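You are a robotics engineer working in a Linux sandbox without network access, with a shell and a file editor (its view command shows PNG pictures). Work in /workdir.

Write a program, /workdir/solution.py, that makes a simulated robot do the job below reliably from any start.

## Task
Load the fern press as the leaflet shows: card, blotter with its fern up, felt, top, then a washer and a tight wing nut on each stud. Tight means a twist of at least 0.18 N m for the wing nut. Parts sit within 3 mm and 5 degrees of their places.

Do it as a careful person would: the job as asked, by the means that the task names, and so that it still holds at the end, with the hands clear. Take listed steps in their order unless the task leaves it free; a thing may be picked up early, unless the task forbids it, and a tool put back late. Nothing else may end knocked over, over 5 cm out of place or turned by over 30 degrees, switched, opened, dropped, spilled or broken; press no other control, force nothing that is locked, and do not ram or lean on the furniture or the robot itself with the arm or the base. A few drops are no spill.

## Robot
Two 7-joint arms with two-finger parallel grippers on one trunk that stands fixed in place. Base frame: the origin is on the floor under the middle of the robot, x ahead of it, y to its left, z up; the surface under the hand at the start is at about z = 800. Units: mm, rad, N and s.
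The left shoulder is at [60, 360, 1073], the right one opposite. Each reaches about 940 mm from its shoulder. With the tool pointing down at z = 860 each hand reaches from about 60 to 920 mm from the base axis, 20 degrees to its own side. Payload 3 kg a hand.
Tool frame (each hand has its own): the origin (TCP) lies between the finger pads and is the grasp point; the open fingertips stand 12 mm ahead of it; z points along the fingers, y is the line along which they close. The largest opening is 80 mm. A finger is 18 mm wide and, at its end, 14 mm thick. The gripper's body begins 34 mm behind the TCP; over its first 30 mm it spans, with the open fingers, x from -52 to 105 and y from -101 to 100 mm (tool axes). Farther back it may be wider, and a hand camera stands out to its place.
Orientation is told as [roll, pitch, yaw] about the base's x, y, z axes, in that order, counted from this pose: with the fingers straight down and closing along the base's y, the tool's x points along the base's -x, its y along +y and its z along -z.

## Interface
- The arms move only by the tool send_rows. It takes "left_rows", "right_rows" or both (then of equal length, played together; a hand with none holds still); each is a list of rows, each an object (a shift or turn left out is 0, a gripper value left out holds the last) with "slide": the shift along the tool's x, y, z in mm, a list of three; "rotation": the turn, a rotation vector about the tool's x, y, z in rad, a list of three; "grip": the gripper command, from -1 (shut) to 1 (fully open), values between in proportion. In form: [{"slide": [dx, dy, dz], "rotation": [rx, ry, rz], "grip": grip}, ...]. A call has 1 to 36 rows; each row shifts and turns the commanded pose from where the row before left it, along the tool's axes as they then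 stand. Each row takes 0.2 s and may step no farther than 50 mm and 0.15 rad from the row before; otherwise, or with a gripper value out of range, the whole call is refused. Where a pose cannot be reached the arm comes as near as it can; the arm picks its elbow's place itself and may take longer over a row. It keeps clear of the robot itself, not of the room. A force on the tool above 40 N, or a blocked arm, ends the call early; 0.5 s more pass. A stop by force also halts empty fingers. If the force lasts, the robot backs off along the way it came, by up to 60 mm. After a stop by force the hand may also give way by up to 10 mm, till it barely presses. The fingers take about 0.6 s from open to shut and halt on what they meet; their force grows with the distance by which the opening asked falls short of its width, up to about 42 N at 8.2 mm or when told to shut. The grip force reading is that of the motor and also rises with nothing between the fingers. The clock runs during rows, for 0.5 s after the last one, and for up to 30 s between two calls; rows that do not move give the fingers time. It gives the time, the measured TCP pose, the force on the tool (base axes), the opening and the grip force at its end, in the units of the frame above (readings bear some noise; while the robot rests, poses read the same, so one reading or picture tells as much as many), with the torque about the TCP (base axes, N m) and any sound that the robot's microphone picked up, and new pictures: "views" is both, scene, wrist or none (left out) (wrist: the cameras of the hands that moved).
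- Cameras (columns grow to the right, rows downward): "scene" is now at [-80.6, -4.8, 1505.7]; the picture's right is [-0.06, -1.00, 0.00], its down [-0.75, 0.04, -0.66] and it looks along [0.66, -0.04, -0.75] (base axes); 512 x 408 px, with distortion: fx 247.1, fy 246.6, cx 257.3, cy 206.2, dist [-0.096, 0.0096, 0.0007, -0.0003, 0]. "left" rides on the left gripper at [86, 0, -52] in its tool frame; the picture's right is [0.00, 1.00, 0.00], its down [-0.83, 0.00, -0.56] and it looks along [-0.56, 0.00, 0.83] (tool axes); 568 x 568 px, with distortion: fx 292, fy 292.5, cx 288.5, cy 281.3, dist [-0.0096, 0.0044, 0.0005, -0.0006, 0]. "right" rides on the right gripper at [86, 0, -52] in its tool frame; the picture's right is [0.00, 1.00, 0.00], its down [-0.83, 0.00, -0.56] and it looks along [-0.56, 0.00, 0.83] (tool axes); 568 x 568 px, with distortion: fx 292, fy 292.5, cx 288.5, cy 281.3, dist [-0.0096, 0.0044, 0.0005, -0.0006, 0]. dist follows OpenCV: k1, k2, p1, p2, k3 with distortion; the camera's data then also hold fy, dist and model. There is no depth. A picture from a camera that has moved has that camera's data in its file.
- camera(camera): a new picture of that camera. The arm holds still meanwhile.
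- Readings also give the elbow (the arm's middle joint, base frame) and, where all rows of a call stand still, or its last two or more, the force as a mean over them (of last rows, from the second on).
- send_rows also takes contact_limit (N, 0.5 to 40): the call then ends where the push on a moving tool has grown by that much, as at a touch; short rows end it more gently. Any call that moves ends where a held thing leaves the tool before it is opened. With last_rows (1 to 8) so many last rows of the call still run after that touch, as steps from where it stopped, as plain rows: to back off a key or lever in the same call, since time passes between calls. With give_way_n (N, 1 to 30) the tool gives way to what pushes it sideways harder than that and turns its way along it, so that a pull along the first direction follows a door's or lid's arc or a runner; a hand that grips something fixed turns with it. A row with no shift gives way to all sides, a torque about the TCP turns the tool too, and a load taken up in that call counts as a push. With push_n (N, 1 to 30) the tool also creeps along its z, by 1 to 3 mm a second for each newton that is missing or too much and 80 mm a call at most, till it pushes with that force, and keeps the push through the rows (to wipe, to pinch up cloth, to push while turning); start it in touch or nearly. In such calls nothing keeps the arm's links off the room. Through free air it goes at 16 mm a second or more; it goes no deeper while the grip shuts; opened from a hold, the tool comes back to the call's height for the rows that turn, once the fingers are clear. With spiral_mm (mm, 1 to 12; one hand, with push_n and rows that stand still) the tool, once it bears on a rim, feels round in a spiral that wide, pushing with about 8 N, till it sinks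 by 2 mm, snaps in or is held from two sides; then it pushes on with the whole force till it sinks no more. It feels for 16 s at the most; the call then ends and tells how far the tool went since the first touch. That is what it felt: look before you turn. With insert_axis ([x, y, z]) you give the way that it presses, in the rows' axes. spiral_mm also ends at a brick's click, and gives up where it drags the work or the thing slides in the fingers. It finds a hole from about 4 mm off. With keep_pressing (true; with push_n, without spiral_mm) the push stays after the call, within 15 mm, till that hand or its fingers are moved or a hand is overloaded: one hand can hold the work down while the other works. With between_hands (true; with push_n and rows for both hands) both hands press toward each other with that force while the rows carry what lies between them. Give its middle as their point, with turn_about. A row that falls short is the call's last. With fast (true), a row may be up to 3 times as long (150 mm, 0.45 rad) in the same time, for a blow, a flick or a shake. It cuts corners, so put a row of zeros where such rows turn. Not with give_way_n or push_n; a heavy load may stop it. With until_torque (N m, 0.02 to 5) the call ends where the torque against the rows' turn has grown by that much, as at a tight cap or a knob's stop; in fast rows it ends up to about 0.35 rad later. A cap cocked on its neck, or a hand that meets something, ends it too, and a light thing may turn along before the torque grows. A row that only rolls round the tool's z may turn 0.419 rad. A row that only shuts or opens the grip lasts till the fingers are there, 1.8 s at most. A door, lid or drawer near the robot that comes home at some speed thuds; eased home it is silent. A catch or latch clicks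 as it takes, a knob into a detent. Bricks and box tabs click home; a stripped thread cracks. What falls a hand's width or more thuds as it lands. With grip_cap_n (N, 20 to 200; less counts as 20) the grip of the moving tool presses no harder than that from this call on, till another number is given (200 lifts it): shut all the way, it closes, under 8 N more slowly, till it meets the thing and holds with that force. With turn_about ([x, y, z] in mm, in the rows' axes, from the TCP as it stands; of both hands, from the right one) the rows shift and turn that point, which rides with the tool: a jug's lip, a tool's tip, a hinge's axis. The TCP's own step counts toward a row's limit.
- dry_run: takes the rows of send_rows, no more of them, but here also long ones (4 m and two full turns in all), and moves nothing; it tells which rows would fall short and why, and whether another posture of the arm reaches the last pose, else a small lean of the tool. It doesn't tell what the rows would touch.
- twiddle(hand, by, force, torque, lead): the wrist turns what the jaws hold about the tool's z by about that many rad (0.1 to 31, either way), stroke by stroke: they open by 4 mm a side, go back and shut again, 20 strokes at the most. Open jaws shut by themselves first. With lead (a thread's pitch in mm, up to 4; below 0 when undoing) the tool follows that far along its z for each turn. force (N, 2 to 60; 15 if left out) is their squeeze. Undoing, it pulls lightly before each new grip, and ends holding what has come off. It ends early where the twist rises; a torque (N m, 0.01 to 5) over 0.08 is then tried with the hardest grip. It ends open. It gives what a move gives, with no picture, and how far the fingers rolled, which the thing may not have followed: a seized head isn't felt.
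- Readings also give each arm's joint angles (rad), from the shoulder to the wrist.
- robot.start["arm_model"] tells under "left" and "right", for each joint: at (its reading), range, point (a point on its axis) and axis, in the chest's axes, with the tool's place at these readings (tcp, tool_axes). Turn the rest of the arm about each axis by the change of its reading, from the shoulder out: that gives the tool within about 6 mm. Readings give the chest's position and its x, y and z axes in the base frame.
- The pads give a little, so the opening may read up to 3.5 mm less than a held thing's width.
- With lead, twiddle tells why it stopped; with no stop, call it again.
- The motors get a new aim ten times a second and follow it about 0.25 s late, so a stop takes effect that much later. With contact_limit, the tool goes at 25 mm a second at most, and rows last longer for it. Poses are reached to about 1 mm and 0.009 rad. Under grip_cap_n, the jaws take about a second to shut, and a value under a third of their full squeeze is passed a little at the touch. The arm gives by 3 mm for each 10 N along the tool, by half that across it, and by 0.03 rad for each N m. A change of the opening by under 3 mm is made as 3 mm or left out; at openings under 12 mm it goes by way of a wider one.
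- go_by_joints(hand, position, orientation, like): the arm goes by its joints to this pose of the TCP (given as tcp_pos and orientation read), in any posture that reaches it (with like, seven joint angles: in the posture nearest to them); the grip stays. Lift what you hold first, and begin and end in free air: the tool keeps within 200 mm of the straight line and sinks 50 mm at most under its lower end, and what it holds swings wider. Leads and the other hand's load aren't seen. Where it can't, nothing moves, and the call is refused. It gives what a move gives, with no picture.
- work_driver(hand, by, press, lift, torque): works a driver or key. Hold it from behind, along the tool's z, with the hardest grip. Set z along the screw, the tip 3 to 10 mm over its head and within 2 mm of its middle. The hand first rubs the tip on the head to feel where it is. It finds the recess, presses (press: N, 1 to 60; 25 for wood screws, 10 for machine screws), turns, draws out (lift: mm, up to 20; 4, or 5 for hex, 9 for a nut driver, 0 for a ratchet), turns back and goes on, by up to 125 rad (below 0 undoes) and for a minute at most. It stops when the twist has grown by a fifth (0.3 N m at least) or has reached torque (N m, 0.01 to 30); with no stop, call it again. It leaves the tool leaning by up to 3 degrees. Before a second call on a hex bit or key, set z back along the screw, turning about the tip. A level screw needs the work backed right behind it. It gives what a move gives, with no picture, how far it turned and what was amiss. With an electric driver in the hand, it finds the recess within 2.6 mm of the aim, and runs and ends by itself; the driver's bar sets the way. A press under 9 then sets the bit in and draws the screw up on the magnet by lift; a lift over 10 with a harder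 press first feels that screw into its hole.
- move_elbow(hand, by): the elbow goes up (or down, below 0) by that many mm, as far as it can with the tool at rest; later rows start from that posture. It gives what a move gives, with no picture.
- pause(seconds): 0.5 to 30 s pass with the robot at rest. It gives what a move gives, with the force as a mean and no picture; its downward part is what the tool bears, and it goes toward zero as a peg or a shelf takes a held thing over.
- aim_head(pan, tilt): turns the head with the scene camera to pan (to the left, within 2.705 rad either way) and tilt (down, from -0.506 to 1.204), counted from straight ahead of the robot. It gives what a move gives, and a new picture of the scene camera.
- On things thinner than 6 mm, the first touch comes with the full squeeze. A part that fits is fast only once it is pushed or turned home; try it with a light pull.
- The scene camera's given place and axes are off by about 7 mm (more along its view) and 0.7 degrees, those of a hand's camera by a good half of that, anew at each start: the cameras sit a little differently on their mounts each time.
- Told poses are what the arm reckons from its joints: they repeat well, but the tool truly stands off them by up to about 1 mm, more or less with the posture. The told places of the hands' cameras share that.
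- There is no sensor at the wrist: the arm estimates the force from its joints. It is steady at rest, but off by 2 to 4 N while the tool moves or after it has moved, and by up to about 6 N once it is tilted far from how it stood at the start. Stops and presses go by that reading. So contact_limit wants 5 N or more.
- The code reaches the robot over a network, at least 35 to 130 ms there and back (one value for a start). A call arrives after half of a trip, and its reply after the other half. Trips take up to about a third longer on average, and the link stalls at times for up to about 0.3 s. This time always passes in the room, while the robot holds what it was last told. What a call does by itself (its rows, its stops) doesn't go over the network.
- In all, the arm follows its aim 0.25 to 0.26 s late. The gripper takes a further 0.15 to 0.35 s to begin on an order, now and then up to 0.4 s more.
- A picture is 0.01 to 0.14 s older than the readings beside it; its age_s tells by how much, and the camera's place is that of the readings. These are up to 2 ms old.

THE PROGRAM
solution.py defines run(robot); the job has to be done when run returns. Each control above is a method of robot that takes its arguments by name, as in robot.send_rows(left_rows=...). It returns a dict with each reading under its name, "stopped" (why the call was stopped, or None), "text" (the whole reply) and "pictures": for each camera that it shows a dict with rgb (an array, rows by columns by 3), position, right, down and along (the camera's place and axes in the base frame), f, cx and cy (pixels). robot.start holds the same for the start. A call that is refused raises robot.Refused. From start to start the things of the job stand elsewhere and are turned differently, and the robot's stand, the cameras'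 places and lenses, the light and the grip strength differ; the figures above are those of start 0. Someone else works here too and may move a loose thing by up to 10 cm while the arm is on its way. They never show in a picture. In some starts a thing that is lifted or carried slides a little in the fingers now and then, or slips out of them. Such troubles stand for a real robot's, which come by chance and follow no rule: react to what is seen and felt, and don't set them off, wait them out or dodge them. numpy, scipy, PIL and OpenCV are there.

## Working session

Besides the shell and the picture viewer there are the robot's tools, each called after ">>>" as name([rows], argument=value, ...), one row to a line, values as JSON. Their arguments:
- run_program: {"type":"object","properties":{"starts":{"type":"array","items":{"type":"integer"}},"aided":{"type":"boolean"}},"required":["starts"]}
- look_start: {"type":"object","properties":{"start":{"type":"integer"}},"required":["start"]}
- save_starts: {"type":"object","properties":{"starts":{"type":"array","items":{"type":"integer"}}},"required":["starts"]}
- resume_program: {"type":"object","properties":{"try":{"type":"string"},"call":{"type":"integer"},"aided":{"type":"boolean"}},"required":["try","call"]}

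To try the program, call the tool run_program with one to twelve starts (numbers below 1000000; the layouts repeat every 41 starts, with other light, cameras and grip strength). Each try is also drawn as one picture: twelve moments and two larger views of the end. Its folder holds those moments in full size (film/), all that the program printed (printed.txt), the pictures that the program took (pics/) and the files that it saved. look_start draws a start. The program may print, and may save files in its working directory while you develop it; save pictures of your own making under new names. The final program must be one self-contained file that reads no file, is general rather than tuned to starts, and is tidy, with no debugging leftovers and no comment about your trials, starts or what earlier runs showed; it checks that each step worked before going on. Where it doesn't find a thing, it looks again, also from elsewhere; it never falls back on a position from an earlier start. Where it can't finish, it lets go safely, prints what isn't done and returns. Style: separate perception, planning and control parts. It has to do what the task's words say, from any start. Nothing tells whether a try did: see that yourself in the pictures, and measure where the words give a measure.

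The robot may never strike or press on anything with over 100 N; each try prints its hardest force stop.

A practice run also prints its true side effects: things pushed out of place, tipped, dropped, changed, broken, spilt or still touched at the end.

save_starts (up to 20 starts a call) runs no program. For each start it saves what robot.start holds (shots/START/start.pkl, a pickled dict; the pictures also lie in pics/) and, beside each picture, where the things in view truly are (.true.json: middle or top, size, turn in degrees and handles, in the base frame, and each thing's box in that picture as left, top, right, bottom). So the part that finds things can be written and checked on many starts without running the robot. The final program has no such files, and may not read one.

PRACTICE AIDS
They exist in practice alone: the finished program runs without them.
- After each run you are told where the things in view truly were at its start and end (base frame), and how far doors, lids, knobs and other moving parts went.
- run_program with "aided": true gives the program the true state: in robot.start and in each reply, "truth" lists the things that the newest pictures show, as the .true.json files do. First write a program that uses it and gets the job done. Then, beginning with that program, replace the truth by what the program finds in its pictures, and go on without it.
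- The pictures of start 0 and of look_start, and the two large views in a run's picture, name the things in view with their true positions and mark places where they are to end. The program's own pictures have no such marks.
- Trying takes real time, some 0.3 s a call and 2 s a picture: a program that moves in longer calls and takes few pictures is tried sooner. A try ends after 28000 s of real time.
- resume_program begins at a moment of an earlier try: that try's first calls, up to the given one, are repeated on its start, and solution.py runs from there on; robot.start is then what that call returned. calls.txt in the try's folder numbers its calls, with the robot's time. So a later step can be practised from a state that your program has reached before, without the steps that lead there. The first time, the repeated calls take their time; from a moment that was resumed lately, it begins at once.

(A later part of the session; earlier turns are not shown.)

```bash
cd /workdir; cat src/c_parts.py src/c_xnuts.py src/d_kin.py
```

```text
# =============================================================================
# Perception: the things of this job
# =============================================================================

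TABLE_GUESS = 800.0
MAT_HALF, MAT_THICKNESS = (149.7, 309.6), 9.3
PRESS_HALF, BASE_THICKNESS, TOP_THICKNESS = 75.0, 16.1, 12.0
STUDS, STUD_RADIUS, STUD_HEIGHT = rectangle(60, 60), 3.0, 58.2
HANDLE_HALF, HANDLE_HEIGHT, SPACER_HEIGHT = (50, 10), 20.0, 14.0
SHEET_HALF, SHEET_CUT = 70.0, 27.0
SHEETS = {"card": 4.0, "blotter": 4.0, "felt": 6.0}             # thickness, in loading order
WASHER_RADIUS, WASHER_THICKNESS, RAIL_HEIGHT = 10.0, 2.0, 8.0

# Where the board's fittings hold the parts, in the frame of the mat's top; the search begins there.
BASE_PLACE, TOP_PLACE = (45, 0, 0), (50, 215, SPACER_HEIGHT)
SLOTS = [(x, -215, 0) for x in (115, 60, 5)]
RAIL_PLACES = [(-100, y, RAIL_HEIGHT) for y in (75, 25, -25, -75)]

# Sections through a finger as (distance outward from its pad, tool z).
FINGER_SECTIONS = (((-1.5, 10), (15.5, 10), (15.5, -8), (-1.5, -8)),
                   ((8, -7), (16, -7), (28, -23), (28, -34), (16, -34)))

LEVEL_SLACK = (6, 6, 0, 0, 0, 0.08)
LOOSE_SLACK = (6, 6, 4, 0, 0, 0.08)


def finger_shape(opening):
    edges = []
    for side in (-1, 1):
        for line in (((9.5, -5), (9.5, 7)), ((14.5, -5), (14.5, 7)), ((2, 9.1), (8, 9.1)),
                     ((10, 9.1), (13, 9.1))):
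            ends = [(8.8, side * (opening / 2 + y), z) for y, z in line]
            edges.append(Shape.edge(*ends, EX, EX, 1.0))
    return Shape(*edges)


def stud_shape(low, at=(0, 0)):
    return Shape(Shape.barrel(STUD_RADIUS - 0.15, low, STUD_HEIGHT - 1, (STUD_HEIGHT - low) / 7, at),
                 Shape.ring(2.1, STUD_HEIGHT, 10, at))


MAT = Shape.prism(rectangle(*MAT_HALF), 0, 0, 15, foot=False)
BASE = Shape(Shape.prism(rectangle(74.7, 74.7), 0, BASE_THICKNESS, 8, foot=False),
             *[stud_shape(BASE_THICKNESS + 6, at) for at in STUDS])
TOP = Shape(Shape.prism(rectangle(PRESS_HALF, PRESS_HALF), 0, TOP_THICKNESS, 9),
            *[Shape.ring(3.4, TOP_THICKNESS, 12, at) for at in STUDS])
SHEET_OUTLINE = np.array([turn(UP * quarter * np.pi / 2)[:2, :2] @ (SHEET_HALF, side * (SHEET_HALF - SHEET_CUT))
                          for quarter in range(4) for side in (-1, 1)])
SHEET_SHAPES = {name: Shape.prism(SHEET_OUTLINE, -thickness / 2, thickness / 2, 7)
                for name, thickness in SHEETS.items()}
WASHER = Shape(Shape.ring(WASHER_RADIUS, WASHER_THICKNESS, 28), Shape.ring(WASHER_RADIUS, 0, 28, face=-UP),
               Shape.ring(-3.45, WASHER_THICKNESS, 16), Shape.ring(-3.45, 0, 8, face=-UP))


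def level_picture(view, image, frame, half_x, half_y, step):
    """The image as seen from straight above the frame's level, rows along x and columns along y."""
    x, y = np.meshgrid(np.arange(-half_x, half_x + 1, step), np.arange(-half_y, half_y + 1, step),
                       indexing="ij")
    points = frame(np.stack([x, y, 0 * x], -1))
    return view.sample(view.project(points), np.float32(image)), points


def find_board(view):
    """The mat, roughly: a rectangle that is cooler in colour than the wood around it."""
    middle = Pose((550, 0, TABLE_GUESS + MAT_THICKNESS))
    warmth, points = level_picture(view, view.tints().sum(-1), middle, 560, 800, 4)
    wood = np.median(warmth[len(warmth) // 3:-len(warmth) // 4])
    warm = np.tanh((warmth - wood + 0.22) / 0.08)
    ticks = np.arange(-100, 101) * 4.0
    grid = np.stack(np.meshgrid(ticks, ticks, [0], indexing="ij"), -1)[:, :, 0]
    best, board = 0.45, None
    for yaw in np.arange(-44, 45, 2) * DEG:
        outside = (np.abs(Pose.level((0, 0, 0), yaw).local(grid)[..., :2]) - MAT_HALF).max(-1)
        kernel = outside * np.exp(-0.5 * (outside / 20) ** 2)
        scores = cv2.filter2D(warm, -1, kernel / np.abs(kernel).sum(), borderType=cv2.BORDER_CONSTANT)
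        if scores.max() > best:
            best, board = scores.max(), Pose.level(points.reshape(-1, 3)[scores.argmax()], yaw)
    return board


def seat_camera(views):
    """A first estimate of a hand camera's mount, from where it sees its own fingers."""
    mount, view = views[0].camera.mount, views[0]
    mount.pose = Pose()
    points, tangents = finger_shape(view.opening).seen_from(view.pose.p, view.tool)
    shifts = np.array(list(itertools.product(np.arange(-14, 14.1, 0.6), repeat=2)))
    shifts = np.vstack([np.c_[shifts, np.full(len(shifts), z)] for z in np.arange(-19, 19.1, 0.8)])
    along = view.project(points + tangents) - view.project(points)
    bins = np.round(np.arctan2(along[:, 1], along[:, 0]) / np.pi * View.BINS).astype(int) % View.BINS
    steady = np.mean([each.edge_map(1, masked=False) for each in views], 0)
    scores = steady[(bins, *view.index(view.project(points - (shifts @ view.pose.R.T)[:, None])))]
    mount.pose = Pose(shifts[np.argmax(scores.mean(1))])


def locate(views, shape, pose, radius, spin=0.0, slack=LEVEL_SLACK):
    """The best fit of a shape within a level distance and turn of the pose."""
    size = np.linalg.norm(shape.rows[:, :2], axis=1).max()
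    steps = int(np.ceil(spin * size * views[0].scale_at(pose.p) / 5))
    turns = np.linspace(-spin, spin, 2 * steps + 1)
    return fit(views, shape, [pose] + scan(views[0], shape, pose, radius, turns), slack)[0]


def calibrate(views, base_guess):
    """Finds a hand camera's mount from several views of the press base; returns the base."""
    seat_camera(views)
    mount = views[0].camera.mount
    marks = []
    for view in views:
        view.mask_own_hand()
        seen = locate([view], BASE, base_guess, 48, 5 * DEG, (6, 6, 4, 0.01, 0.01, 0.08))
        if seen.match > 0.6:
            base_guess = Pose.level(seen.pose.p, seen.pose.yaw)
            marks.append((view, view.project(seen.pose(BASE.rows[::40, :3]))))
    if len(marks) < 3:
        return None
    fingers = views[0].tool(finger_shape(views[0].opening).rows[:, :3])
    finger_marks = views[0].project(fingers)

    def place(x):
        mount.pose = Pose(x[:3], turn(x[3:6] / 200))
        return base_guess.shifted(x[6:9]).turned(UP * x[9] / 200)

    def misses(x):
        points = place(x)(BASE.rows[::40, :3])
        return np.concatenate([view.project(points) - pixels for view, pixels in marks]
                              + [views[0].project(fingers) - finger_marks]).ravel()

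    solution = least_squares(misses, np.r_[mount.pose.p, np.zeros(7)], loss="soft_l1").x
    return Body(BASE, place(solution), LOOSE_SLACK)


def refine_calibration(views, bodies):
    """Adjusts the mounts and the bodies together, to the fingers and the bodies' edges."""
    fingers = [(view, Body(finger_shape(view.opening), view.tool, (0.1, 0.1, 0.1, 0, 0, 0), True))
               for view in views]
    adjust(fingers + [(view, body) for view in views for body in bodies], (2.5, 2, 1.5, 1.5, 1, 1, 1),
           [view.camera.mount for view in views])


MAT_TINT = vec(-0.14, 0.02)


def balance_colours(views, board):
    """Sets a camera's gains so that the mat takes its usual colour."""
    views[0].camera.gains = np.ones(3)
    bare = board(patch(12, 280, count=15) - 60 * EX)
    red, yellow = np.median(np.vstack([view.tints(bare) for view in views]), 0) - MAT_TINT
    views[0].camera.gains = np.exp([-red, 0, yellow])


def slot_pose(board, slot):
    """A sheet upright in a slot: its x points up and its z at the robot."""
    return board.at(*slot) @ Pose(UP * SHEET_HALF, np.c_[UP, EY, -EX])


def find_racked_sheet(views, name, expected):
    """A sheet stands loosely in its slot, so it may lean either way."""
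    foot = expected((-SHEET_HALF, 0, 0))
    leans = [expected.turned(expected.R[:, 1] * lean * DEG, foot) for lean in (-4, -2, 0, 2, 4)]
    poses = [scan(views[0], SHEET_SHAPES[name], lean, 6, count=1)[0] for lean in leans]
    return fit(views, SHEET_SHAPES[name], poses, (1.5, 5, 2, 0.02, 0.03, 0.005))[0]


def face_tints(view, sheet):
    return view.tints(sheet(patch(45, 45, count=21)))


def shows_fern(view, sheet):
    red, yellow = face_tints(view, sheet).T
    return len(red) > 0 and np.mean(yellow - 2 * red - np.percentile(yellow - 2 * red, 25) > 0.25) > 0.05


def press_shape(stack_height, covered):
    """The base with as much of its studs as stands out, and with the top once that is on."""
    low = stack_height - TOP_THICKNESS if covered else 0
    rim = Shape.prism(rectangle(74.8, 74.8), low, stack_height if covered else BASE_THICKNESS, 8, foot=False)
    return Shape(rim, *[stud_shape(stack_height + 4, at) for at in STUDS])


BOSS_RADIUS, BOSS_HEIGHT, NUT_HEIGHT, WING_SPAN, WING_THICKNESS = 7.0, 9.0, 19.0, 34.0, 3.0
WING = np.array([(6, 2), (12, 4), (17, 11), (16, 18), (11, 19), (6, 10)], float)


def nut_shape():
    """A wing nut: its origin under the boss, z along its bore and x along its wings."""
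    wing = Shape.prism(WING, -WING_THICKNESS / 2, WING_THICKNESS / 2, 2.0, smooth=True).rows
    wing = wing[(wing[:, 0] > BOSS_RADIUS) | (wing[:, 1] > BOSS_HEIGHT)]
    wings = [np.c_[(wing[:, :12].reshape(-1, 3) @ np.array([side * EX, UP, EY])).reshape(-1, 12), wing[:, 12]]
             for side in (-1, 1)]
    return Shape(*wings, Shape.barrel(BOSS_RADIUS, 0, BOSS_HEIGHT, 2.0),
                 Shape.ring(BOSS_RADIUS, BOSS_HEIGHT, 22), Shape.ring(BOSS_RADIUS, 0, 22, face=-UP))


def nut_distance(points):
    """How far points in a nut's frame are outside it, roughly; below zero inside."""
    x, y, z = np.moveaxis(points, -1, 0)
    boss = np.maximum(np.hypot(x, y) - BOSS_RADIUS, np.abs(z - BOSS_HEIGHT / 2) - BOSS_HEIGHT / 2)
    wing = np.abs(y) - WING_THICKNESS / 2
    for corner, along in zip(WING, unit(np.roll(WING, -1, 0) - WING)):
        wing = np.maximum(wing, (np.abs(x) - corner[0]) * along[1] - (z - corner[1]) * along[0])
    return np.minimum(boss, wing)


NUT = nut_shape()
NUT.distance = nut_distance
NUT_POINTS = np.array(list(itertools.product(np.arange(-15, 16, 2.5), (-5.5, 0, 5.5), np.arange(1, 19, 2.3))))
NUT_POINTS = NUT_POINTS[nut_distance(NUT_POINTS) < -0.3]
NUT_MIDDLE = NUT_POINTS.mean(0)


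def brass_map(view, glare=False):
    """From 0 to 1, how much each pixel looks like brass: yellow without wood's red, or glaring."""
    red, yellow = np.moveaxis(view.tints(), -1, 0)
    brass = (yellow - 1.5 * np.abs(red) - 0.26) / 0.2
    if glare:
        green = view.rgb[..., 1] + 6
        ground = cv2.morphologyEx(cv2.GaussianBlur(green, (0, 0), 1), cv2.MORPH_OPEN, np.ones((27, 27)))
        brass = np.maximum(brass, (green / ground - 1.25) / 0.15 * (red < 0.15) * (green > 150))
    return np.float32(np.clip(brass, 0, 1) * (red > -0.15))


def brass_spots(view, level, area):
    """Places on a level, within an area (a box), where a nut's worth of brass shows."""
    brass, points = level_picture(view, brass_map(view) * view.clear, area.pose.at_height(level),
                                  *area.half[:2], 1.5)
    amount = cv2.GaussianBlur(brass, (0, 0), 7)
    peaks = (amount == ndimage.maximum_filter(amount, 17)) & (amount > 0.08)
    return list(points[peaks][np.argsort(-amount[peaks])])


def fit_nut(views, near):
    """A nut's pose from views on several sides: first by its outlines, then by its edges."""
    ticks = np.arange(-32, 33.0)
    grid = near + np.stack(np.meshgrid(ticks, ticks, ticks, indexing="ij"), -1)
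    filled = np.mean([cv2.GaussianBlur(brass_map(view, True), (0, 0), 1)[view.index(view.project(grid))]
                      for view in views], 0) ** 2

    def fill(points):
        cells = np.clip(np.round(points - grid[0, 0, 0]), 0, len(ticks) - 1).astype(int)
        return filled[tuple(np.moveaxis(cells, -1, 0))].mean(-1)

    middle = near
    for _ in range(5):
        weights = filled ** 3 * (np.linalg.norm(grid - middle, axis=-1) < 20) + 1e-12
        middle = np.average(grid.reshape(-1, 3), 0, weights.ravel())
    turns = Rotation.random(3000, random_state=0).as_matrix()
    clouds = (NUT_POINTS - NUT_MIDDLE) @ turns.transpose(0, 2, 1) + middle
    likely = np.argsort(-fill(clouds))[:150]
    shifts = np.array(list(itertools.product(np.arange(-3, 3.1, 1.5), repeat=3)))
    scores = fill(clouds[likely, None] + shifts[:, None])
    poses = []
    for k in np.argsort(-scores.max(1)):
        pose = Pose(middle + shifts[scores[k].argmax()], turns[likely[k]]).at(*-NUT_MIDDLE)
        if len(poses) < 8 and all(abs(pose.R[:, 0] @ old.R[:, 0]) + pose.R[:, 2] @ old.R[:, 2] < 1.93
                                  for old in poses):
            poses.append(pose)
    slack = (3, 3, 3, 0.2, 0.2, 0.2)
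    bodies = fit(views, NUT, [body.pose for body in fit(views, NUT, poses, slack)[:4]], slack)
    for body in bodies:
        body.match *= min(1, fill(body.pose(NUT_POINTS)) / 0.7)
    return max(bodies, key=lambda body: body.match)


# =============================================================================
# Planning
# =============================================================================

class ArmModel:
    """Kinematics of one arm, to foresee what it reaches and how its wrist must roll."""

    def __init__(self, start, name):
        model = start["arm_model"][name]
        chest = Pose(start["chest position"], np.transpose(start["chest axes"]))
        self.rest = np.array(model["at"])
        self.low, self.high = np.transpose(model["range"])
        self.points = chest(model["point"])
        self.axes = unit(np.array(model["axis"]) @ chest.R.T)
        self.tool = chest @ Pose(model["tcp"], np.transpose(model["tool_axes"]))
        self.shoulder = self.points[0]
        self.sense = np.sign(self.axes[0][2])       # of the first joint about the vertical

    def forward(self, joints):
        """The tool's pose and the Jacobian (m and rad) at these joint angles."""
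        R, p = np.eye(3), np.zeros(3)
        points, axes = [], []
        for point, axis, angle in zip(self.points, self.axes, joints - self.rest):
            points.append(R @ point + p)
            axes.append(R @ axis)
            R = R @ turn(axis * angle)
            p = points[-1] - R @ point
        tool = Pose(p, R) @ self.tool
        return tool, np.vstack([np.cross(axes, tool.p - points).T / 1000, np.transpose(axes)])

    def solve(self, pose):
        """Elbow-up joint angles for a pose, and the room (rad) left to the nearest limit."""
        side = bearing(pose.p - self.shoulder)
        roll = self.sense * (side - swing_and_yaw(pose.R)[1])
        joints = vec(self.sense * side, 0, 0, 2.2, 0, 0.9, roll)
        for _ in range(40):
            tool, jacobian = self.forward(joints)
            error = np.r_[(pose.p - tool.p) / 1000, turn_vector(pose.R @ tool.R.T)]
            if np.abs(error).max() < 5e-4:
                break
            inverse = jacobian.T @ np.linalg.inv(jacobian @ jacobian.T + 2e-4 * np.eye(6))
            inward = np.clip(joints, self.low + 0.35, self.high - 0.35) - joints
            inward[6] = 0
            step = inverse @ error + 0.5 * (inward - inverse @ jacobian @ inward)
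            joints = joints + step / max(1, np.abs(step).max() / 0.35)
        else:
            return joints, -1.0
        middle = (self.low[6] + self.high[6]) / 2
        joints[6] = middle + wrap(joints[6] - middle)
        stretch = joints[3] - 0.6                   # the elbow is straight near 0.47
        return joints, min(np.min(joints - self.low), np.min(self.high - joints), stretch)

    def room(self, pose):
        return self.solve(pose)[1]

    def roll_offset(self, pose):
        """How far the pose's yaw is from the one that has the last joint in mid range."""
        return self.sense * ((self.low[6] + self.high[6]) / 2 - self.solve(pose)[0][6])

    def unwound_yaw(self, pose, roll=None):
        """The pose's yaw, counted so that the last joint stays within its range."""
        roll = self.solve(pose)[0][6] if roll is None else roll
        expected = bearing(pose.p - self.shoulder) - self.sense * roll
        return expected + wrap(swing_and_yaw(pose.R)[1] - expected)
```

```bash
cd /workdir; cat src/e_plan.py src/f_control.py
```

```text
class Workplace:
    """Where the things were last seen."""

    def __init__(self, board):
        self.board, self.base = board, board.at(*BASE_PLACE)
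        self.racked = {}                # name: pose of each sheet still in its slot
        self.stack = []                 # what lies in the press
        self.top = None                 # while it lies loose
        self.washers, self.nuts = [], []        # those lying loose
        self.washer_on, self.nut_on, self.tight = set(), set(), set()       # numbers of studs

    @property
    def stack_height(self):
        return BASE_THICKNESS + sum(SHEETS.get(name, TOP_THICKNESS) for name in self.stack)

    @property
    def deck(self):
        """The middle of the uppermost face in the press."""
        return self.base.at(0, 0, self.stack_height)

    def stud(self, number):
        return self.base.at(*STUDS[number], 0)

    def side_of(self, point):
        return "left" if self.base.local(point)[1] > 0 else "right"

    def floors(self):
        """What a part may lie on."""
        board, under = self.board, -MAT_THICKNESS
        boxes = [Box(board, (-210, 600), (-900, 900), (under - 60, under)),
                 Box(board, (-150, 150), (-310, 310), (under - 9, 0)),
                 Box(board.at(RAIL_PLACES[0][0], 0, 0), (-4, 4), (-95, 95), (-9, RAIL_HEIGHT)),
                 Box(self.base, (-75, 75), (-75, 75), (-9, self.stack_height))]
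        boxes += [Box(board.at(*slot), (-12, 12), (-35, 35), (-9, 20)) for slot in SLOTS]
        boxes += [Box(board.at(*TOP_PLACE), (-60, 60), (y - 5, y + 5), (-20, 0)) for y in (-35, 35)]
        top = self.deck.at(0, 0, -TOP_THICKNESS) if "top" in self.stack else self.top
        if top is not None:
            boxes += [Box(top, (-75, 75), (-75, 75), (0, TOP_THICKNESS)),
                      Box(top, (-50, 50), (-11, 11), (0, TOP_THICKNESS + HANDLE_HEIGHT))]
        return boxes

    def sheets(self):
        return [Box(pose, (-x, x), (-y, y), (-3, 3))
                for pose in self.racked.values() for x, y in ((70, 48), (48, 70), (59, 59))]

    def screens(self):
        """What blocks the sight, a little smaller than it is so that its own edges show."""
        outline = ((73.5, 73.5),) if "top" in self.stack else ((66, 44), (44, 66))
        return [Box(self.base, (-x, x), (-y, y), (0, self.stack_height - 2)) for x, y in outline]

    def obstacles(self, besides=None):
        """What a hand must not touch. The leaflet leans back from just behind the mat."""
        behind = self.board.at(158, 0, -MAT_THICKNESS) @ Pose(R=turn(EY * 30 * DEG))
        boxes = self.floors() + self.sheets() + [Box(behind, (0, 300), (-700, 700), (0, 320))]
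        for number in range(4):
            radius, height = (17, STUD_HEIGHT + 12) if number in self.nut_on else (3, STUD_HEIGHT)
            boxes.append(Box(self.stud(number), (-radius, radius), (-radius, radius), (0, height)))
        boxes += [Box(pose, (-9, 9), (-9, 9), (0, 2)) for pose in self.washers if pose is not besides]
        for pose in self.nuts:
            if pose is not besides:
                boxes += [Box(pose, (-7, 7), (-7, 7), (0, 9)), Box(pose, (-17, 17), (-2, 2), (5, 19))]
        return boxes

    def floor_height(self, point):
        return max([box.pose.p[2] + box.half[2] for box in self.floors()
                    if np.all(np.abs(box.pose.local(point)[:2]) < box.half[:2])], default=0.0)

    def hover(self, points):
        """How far a resting part seems to float, which is the error of its measured height."""
        return UP * np.clip(min(box.distance(points).min() for box in self.floors()), -1.5, 1.5)

    def free_spot(self, side):
        """The place on one half of the mat that is farthest from everything."""
        spots = self.board([(x, side * y, 5) for x in (-105, -90) for y in range(150, 270, 10)])
        room = np.min([box.distance(spots) for box in self.obstacles()[2:]], 0)
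        return spots[np.argmax(room)] - UP * 5


@functools.lru_cache
def hand_boxes(opening):
    """The hand in the tool frame: the fingertips as they are, the rest with 3 mm to spare."""
    tool, boxes = Pose(), []
    for side in (-1, 1):
        for half, y, z in ((9, (0, 14.5), (-7, TIP)), (12, (4, 23), (-15, -7)), (13, (8, 29.5), (-35, -15))):
            boxes.append(Box(tool, (-half, half), side * (opening / 2 + np.array(y)), z))
    return boxes + [Box(tool, (-34, 34), (-104, 104), (-115, -32)), Box(tool, (-55, -28), (-20, 20), (-85, -45)),
                    Box(tool, (28, 113), (-28, 28), (-95, -43)), Box(tool, (-50, 50), (-50, 50), (-260, -112))]


@functools.lru_cache
def hand_points(opening):
    return np.vstack([box.edge_points(np.clip(0.3 * box.half.min(), 2.5, 8)) for box in hand_boxes(opening)])


def clearance(tool, opening, obstacles):
    """The least gap between the hand and the obstacles, counted up to 20 mm."""
    hand, points, gap = hand_boxes(opening), tool(hand_points(opening)), 20.0
    for obstacle in obstacles:
        nearest = obstacle.distance(points).min()
        gap = min(gap, nearest)
        if nearest < 40 and obstacle.half.max() < 100:
            edges = tool.local(obstacle.edge_points(4))
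            gap = min(gap, *(box.distance(edges).min() for box in hand))
        if gap < 0:
            break
    return gap


SIGHT, LENS = vec(-0.561, 0, 0.828), vec(86, 0, -52)        # of a hand camera, in the tool frame


def look_pose(target, distance, axes):
    """The tool's pose that centres the target in its camera."""
    return Pose(target - axes @ (LENS + distance * SIGHT), axes)


def travel_height(place, begin, goal, load):
    """The TCP height at which the hand, and a load hanging so far below the TCP, pass over all."""
    highest = place.base.p[2] + STUD_HEIGHT + 12
    line = np.linspace(begin.p, goal.p, 12)
    if any(flat_distance(point, sheet.p) < 200 for sheet in place.racked.values() for point in line):
        highest = place.board.p[2] + 2 * SHEET_HALF
    lean = max(np.arccos(np.clip(-pose.R[2, 2], -1, 1)) for pose in (begin, goal))
    return highest + 15 + max(load, TIP, 110 * np.sin(lean) - 35 * np.cos(lean))


SHEET_GRIP, PAD_LENGTH = 30.0, 19.0                 # both from the fingertips
SHEET_IN_HAND = Pose((0, 0, TIP + SHEET_HALF - SHEET_GRIP), np.c_[UP, -EX, -EY])
LAY_SLOPE, RELEASE_SLOPE = 33 * DEG, 47 * DEG       # the flattest at which the hand clears the mat


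def sheet_grasp(sheet, flip):
    """Takes an upright sheet by its top edge; without flip, its z face will be laid up."""
    upright = Pose(sheet((SHEET_HALF - SHEET_GRIP + TIP, 0, 0)), tool_axes(bearing(sheet.R[:, 2]) + np.pi / 2))
    return upright.turned(UP * np.pi * flip)


def sloped_sheet(deck, thickness, slope, far_edge):
    """A sheet whose far lower edge lies on the deck while its near edge is raised."""
    return deck @ Pose(EX * far_edge, turn(EY * slope)) @ Pose((-SHEET_HALF, 0, thickness / 2))


def lowering_poses(deck, tool, opening, far_edge):
    """With the jaws open, the lower finger lets the sheet's near edge down to the deck."""
    heel = vec(0, opening / 2, TIP - PAD_LENGTH)            # of the pad; it bears the sheet
    begin = deck.local(tool(heel))
    height = 2.5 + 14.5 * np.cos(RELEASE_SLOPE) + PAD_LENGTH * np.sin(RELEASE_SLOPE)
    length = np.hypot(far_edge - begin[0], begin[2])
    poses = []
    for share in np.linspace(0, 1, 9)[1:]:
        z = begin[2] + share * (height - begin[2])
        x = far_edge + min(1, 1.5 * share) * (SHEET_HALF - far_edge) - np.sqrt(length ** 2 - z ** 2)
        axes = turn(deck.R[:, 1] * share * (RELEASE_SLOPE - LAY_SLOPE)) @ tool.R
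        poses.append(Pose(deck((x, begin[1], z)) - axes @ heel, axes))
    return poses


NUDGE_OPENING = 36.0


def nudge_stroke(place, sheet):
    """Where the fingers' sides begin and end to push a sheet toward the middle, or None."""
    off = place.base.local(sheet.p)[:2]
    axis = np.argmax(np.abs(off))
    outward = place.base.R[:, axis] * np.sign(off[axis])
    height = BASE_THICKNESS + 1.2 if sheet.tilt < 5 * DEG else STUD_HEIGHT - 6
    end = place.base((0, 0, height + TIP)) + outward * (SHEET_HALF + 9)
    for yaw in sorted((bearing(outward), bearing(-outward)), key=abs):
        stroke = [Pose(end + outward * back, tool_axes(yaw)) for back in (abs(off[axis]) + 5, 0)]
        if clearance(stroke[0], NUDGE_OPENING, place.obstacles()) > 1:
            return stroke
    return None


class Grasp:
    """A tool pose, the opening to come with and the width that the fingers should then meet."""

    def __init__(self, pose, width, opening, on_floor=False):
        self.pose, self.width, self.opening, self.on_floor = pose, width, opening, on_floor


def washer_grasp(place, washer, model):
    """Across the rim: past its underside where there is room, else with the tips on the floor."""
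    obstacles, error = place.obstacles(washer), place.hover(washer(patch(7, 7)))
    width, middle = 2 * WASHER_RADIUS, washer.p - error
    for depth in (5.0, 2.5, 0.0):
        choices = []
        for yaw in place.board.yaw + np.arange(0, 360, 10) * DEG:
            tool = Pose(middle + UP * (TIP - depth), tool_axes(yaw))
            swept = [place.floor_height(tool((0, y, 0))) - middle[2] for y in (-29, -20, -11, 11, 20, 29)]
            if abs(tool.R[:, 1] @ washer.R[:, 2]) > 0.1 or (not depth and np.abs(swept).max() > 0.5):
                continue
            gap = clearance(tool.shifted(UP * (0 if depth else 3)), width + 6, obstacles)
            if gap > 1:
                square = 0.1 * abs(np.cos(yaw - place.board.yaw))
                choices.append((min(gap, 2.5) + min(model.room(tool), 0.2) * 10 + square * (not depth), yaw))
        if choices:
            tool = Pose(washer.p + UP * (TIP - depth), tool_axes(max(choices)[1]))
            return Grasp(tool, width, width + 6, on_floor=not depth)
    return None


# Pairs of opposite points on a nut: the wing tips, across the boss, along the bore, a wing's faces.
NUT_PINCHES = np.array([((17, 0, 12.5), (-17, 0, 12.5)), ((0, 7, 6), (0, -7, 6)), ((0, 0, 0), (0, 0, 14)),
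                        ((13, 1.5, 12), (13, -1.5, 12)), ((-13, 1.5, 12), (-13, -1.5, 12))])


def pinch_poses(first, second):
    """Tool poses that close on two points, the deep and upright ones first."""
    line = second - first
    slope = np.arcsin(unit(line)[2])
    slopes = np.unique(np.sign(slope) * np.maximum(abs(slope) - vec(23, 12) * DEG, 0))
    for reach, lean, rise, side in itertools.product((5.5, 3.5, 2, 1.2), (0, 15, -15, 30, -30, 42, -42),
                                                     sorted(slopes[np.abs(slopes) < 0.7], key=abs), (1, -1)):
        across = side * (heading(bearing(line)) * np.cos(rise) + UP * np.sin(rise))
        along = turn(across * lean * DEG) @ unit(across * across[2] - UP)
        tips = (first + second) / 2 + along * (abs(line @ along) / 2 + reach)
        yield Pose(tips - along * TIP, np.c_[np.cross(across, along), across, along]), reach, abs(lean)


def standing_lean(held):
    """The lean away from the camera that would bring a held nut upright."""
    return np.arctan2(held.R[0, 2], -held.R[2, 2])


def nut_grasp(place, nut, model):
    """The best way to take a nut that is not ready on its boss, or None."""
    obstacles, error = place.obstacles(nut), place.hover(nut(NUT.rows[:, :3]))
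    choices = []
    for rank, pair in enumerate(NUT_PINCHES):
        width = np.linalg.norm(pair[1] - pair[0])
        for tool, reach, lean in pinch_poses(*nut(pair)):
            wings_to_camera = tool.R[:, 0] @ nut.R[:, 2] > -0.2
            cost = 4 * min(rank, 3) + 3 * (not wings_to_camera) + 3 / reach + lean / 15
            choices.append((cost, Grasp(tool, width, width + (6 if rank == 0 else 12))))
    for _, grasp in sorted(choices, key=lambda choice: choice[0]):
        tool = grasp.pose.shifted(-error)
        if all(clearance(pose, opening, obstacles) > 0.3 for pose, opening in
               ((tool, grasp.opening), (tool, grasp.width - 1), (tool.at(0, 0, -20), grasp.opening))):
            if min(model.room(tool), model.room(tool.shifted(UP * 120))) > 0.1:
                return grasp
    return None


BOSS_GRIP = TIP + 1.5           # height of the TCP over the underside of an upright nut


def boss_grasp(place, nut, model):
    """From above and across the wings, or None."""
    tools = [Pose(nut.p + UP * BOSS_GRIP, tool_axes(nut.yaw + half)) for half in (0, np.pi)]
    tools.sort(key=lambda tool: abs(model.roll_offset(tool)))
    error = place.hover(nut.p[None])
    for tool in tools:
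        if clearance(tool.shifted(-error), 22, place.obstacles(nut)) > 0.5:
            return Grasp(tool, 2 * BOSS_RADIUS, 22)
    return None


def set_down_pose(held, axes, spot):
    """The tool's pose at which a held nut, or the fingertips, just touch down at a spot."""
    points = np.vstack([held(NUT.rows[:, :3]), [(-9, 0, TIP), (9, 0, TIP)]]) @ axes.T
    middle = axes @ held(NUT_MIDDLE)
    return Pose(spot - (middle[0], middle[1], points[:, 2].min()), axes)


def stand_up_pose(place, held, opening, model, side):
    """On the press top near an edge, since there the hand can lie almost level; or None."""
    lean = min(standing_lean(held), 82 * DEG)
    if lean < -10 * DEG or held.R[:, 2] @ vec(np.sin(lean), 0, -np.cos(lean)) < np.cos(26 * DEG):
        return None
    for edge, inset, less in itertools.product((side, -side), (50, 58), (0, 6 * DEG)):
        outward = place.base.yaw + edge * np.pi / 2
        tool = set_down_pose(held, tool_axes(outward, lean - less, outward), place.deck((0, edge * inset, 0)))
        if clearance(tool.shifted(UP), opening, place.obstacles()) > 0 and model.room(tool) > 0.1:
            return tool
    return None


def lay_down_pose(place, held, opening, side):
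    """On a free spot of the mat, turned so that the nut comes to lie flat; or None."""
    lean = np.clip(standing_lean(held) % (2 * np.pi) - np.pi / 2, 0, 40 * DEG)
    if abs(held.R[1, 2]) > 0.7 or held.R[0, 2] < -0.2:
        lean = 0.0
    for yaw in place.board.yaw + side * vec(90, 45, 135, 0, -45) * DEG:
        tool = set_down_pose(held, tool_axes(yaw, lean, yaw), place.free_spot(side))
        if clearance(tool.shifted(UP * 2), opening, place.obstacles()) > 0:
            return tool
    return None


def holding_pose(place, side):
    """Shut fingertips on one edge of the top, the hand leaning well away from the other studs."""
    outward = place.base.yaw + side * np.pi / 2
    axes = tool_axes(outward, 65 * DEG, outward)
    return Pose(place.deck((0, side * 62, 8.2)) - axes[:, 2] * TIP, axes)


# =============================================================================
# Control
# =============================================================================

class Setback(Exception):
    """A step did not work out; the job may look again and retry it."""


class Link:
    """Passes calls to the robot and keeps its newest readings."""

    def __init__(self, robot):
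        self.robot = robot
        self.readings = dict(robot.start)

    def call(self, control, **arguments):
        try:
            reply = getattr(self.robot, control)(**arguments)
        except self.robot.Refused as refusal:
            raise Setback(f"{control} was refused: {refusal}") from None
        self.readings.update(reply)
        return reply


class Arm:
    """Moves one hand through poses given in the base frame."""

    def __init__(self, link, name):
        self.link, self.name = link, name
        self.model = ArmModel(link.readings, name)
        self.aim = self.pose            # where the last row left the commanded pose

    def reading(self, what):
        return np.array(self.link.readings[f"{self.name}_{what}"], float)

    @property
    def pose(self):
        axes = Rotation.from_euler("xyz", self.reading("orientation")).as_matrix()
        return Pose(self.reading("tcp_pos"), axes @ TOOL_DOWN)

    @property
    def opening(self):
        return float(self.reading("opening"))

    @property
    def force(self):
        return self.reading("ft_force")

    @property
    def roll(self):
        return self.reading("joint angles")[6]

    def play(self, poses, opening=None, **options):
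        """One row for each pose. Returns why the robot stopped early, or None."""
        for first in range(0, len(poses), 36):
            batch, rows, last = poses[first:first + 36], [], self.aim
            for pose in batch:
                rows.append({"slide": last.local(pose.p).tolist(),
                             "rotation": turn_vector(last.R.T @ pose.R).round(7).tolist()})
                last = pose
            if opening is not None:
                rows[0]["grip"] = float(np.clip(opening / 40 - 1, -1, 1))
            stopped = self.link.call("send_rows", **{f"{self.name}_rows": rows}, **options)["stopped"]
            self.aim = last
            if stopped or np.linalg.norm(self.pose.p - last.p) > 12:
                self.aim = self.pose
                return stopped or "the pose is out of reach"
        return None

    def route(self, goals, step, twist):
        """Poses one row apart along straight lines through the goals."""
        poses, begin = [], self.aim
        yaw = self.model.unwound_yaw(begin, self.roll)
        for goal in goals:
            swing, (swing_end, yaw_end) = swing_and_yaw(begin.R)[0], swing_and_yaw(goal.R)
            spin = wrap(yaw_end - yaw)
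            if abs(spin) > 0.3:
                spin = self.model.unwound_yaw(goal) - yaw
            bend = np.linalg.norm(swing_end - swing)
            count = int(np.ceil(max(np.linalg.norm(goal.p - begin.p) / step,
                                    np.hypot(abs(spin) + 0.5 * bend, bend) / twist, 1e-6)))
            for s in np.arange(1, count + 1) / count:
                axes = turn(swing + s * (swing_end - swing)) @ tool_axes(yaw + s * spin)
                poses.append(Pose(begin.p + s * (goal.p - begin.p), axes))
            begin, yaw = goal, yaw + spin
        return poses

    def move(self, *goals, step=45.0, twist=0.145, opening=None, rest=0):
        """Through free air; raises a Setback where the hand does not get there."""
        poses = self.route(goals, step, twist)
        stopped = self.play(poses + poses[-1:] * rest, opening)
        if stopped:
            raise Setback(stopped)
        miss = self.pose.p - self.aim.p
        twisted = turn_vector(self.pose.R @ self.aim.R.T)
        share = 1.0 if np.linalg.norm(miss) > 3.5 or np.linalg.norm(twisted) > 0.025 else 0.2
        self.aim = self.aim.turned(share * twisted).shifted(share * miss)

    def probe(self, goal, step=1.0, limit=8.0):
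        """Creeps toward the goal; tells whether it touched something on the way."""
        return bool(self.play(self.route([goal], step, 0.1), contact_limit=limit))

    def grip(self, opening, force=None):
        """Sets the opening and waits for the fingers; returns the opening reached."""
        options = {} if force is None else {"grip_cap_n": force}
        self.play([self.aim], opening, **options)
        return self.opening

    def wait(self, rows=1):
        self.play([self.aim] * rows)

    def settle(self, goal, within=0.3):
        """Corrects the aim till the measured place is the goal's; the joints move in coarse steps."""
        self.play(self.route([goal], 10, 0.1))
        for round_number in range(7):
            miss = goal.p - self.pose.p
            if np.linalg.norm(miss * (1, 1, 0.3)) < within + 0.03 * round_number:
                break
            self.play([self.aim.shifted(0.7 * miss / max(1, np.linalg.norm(miss) / 2))])
```

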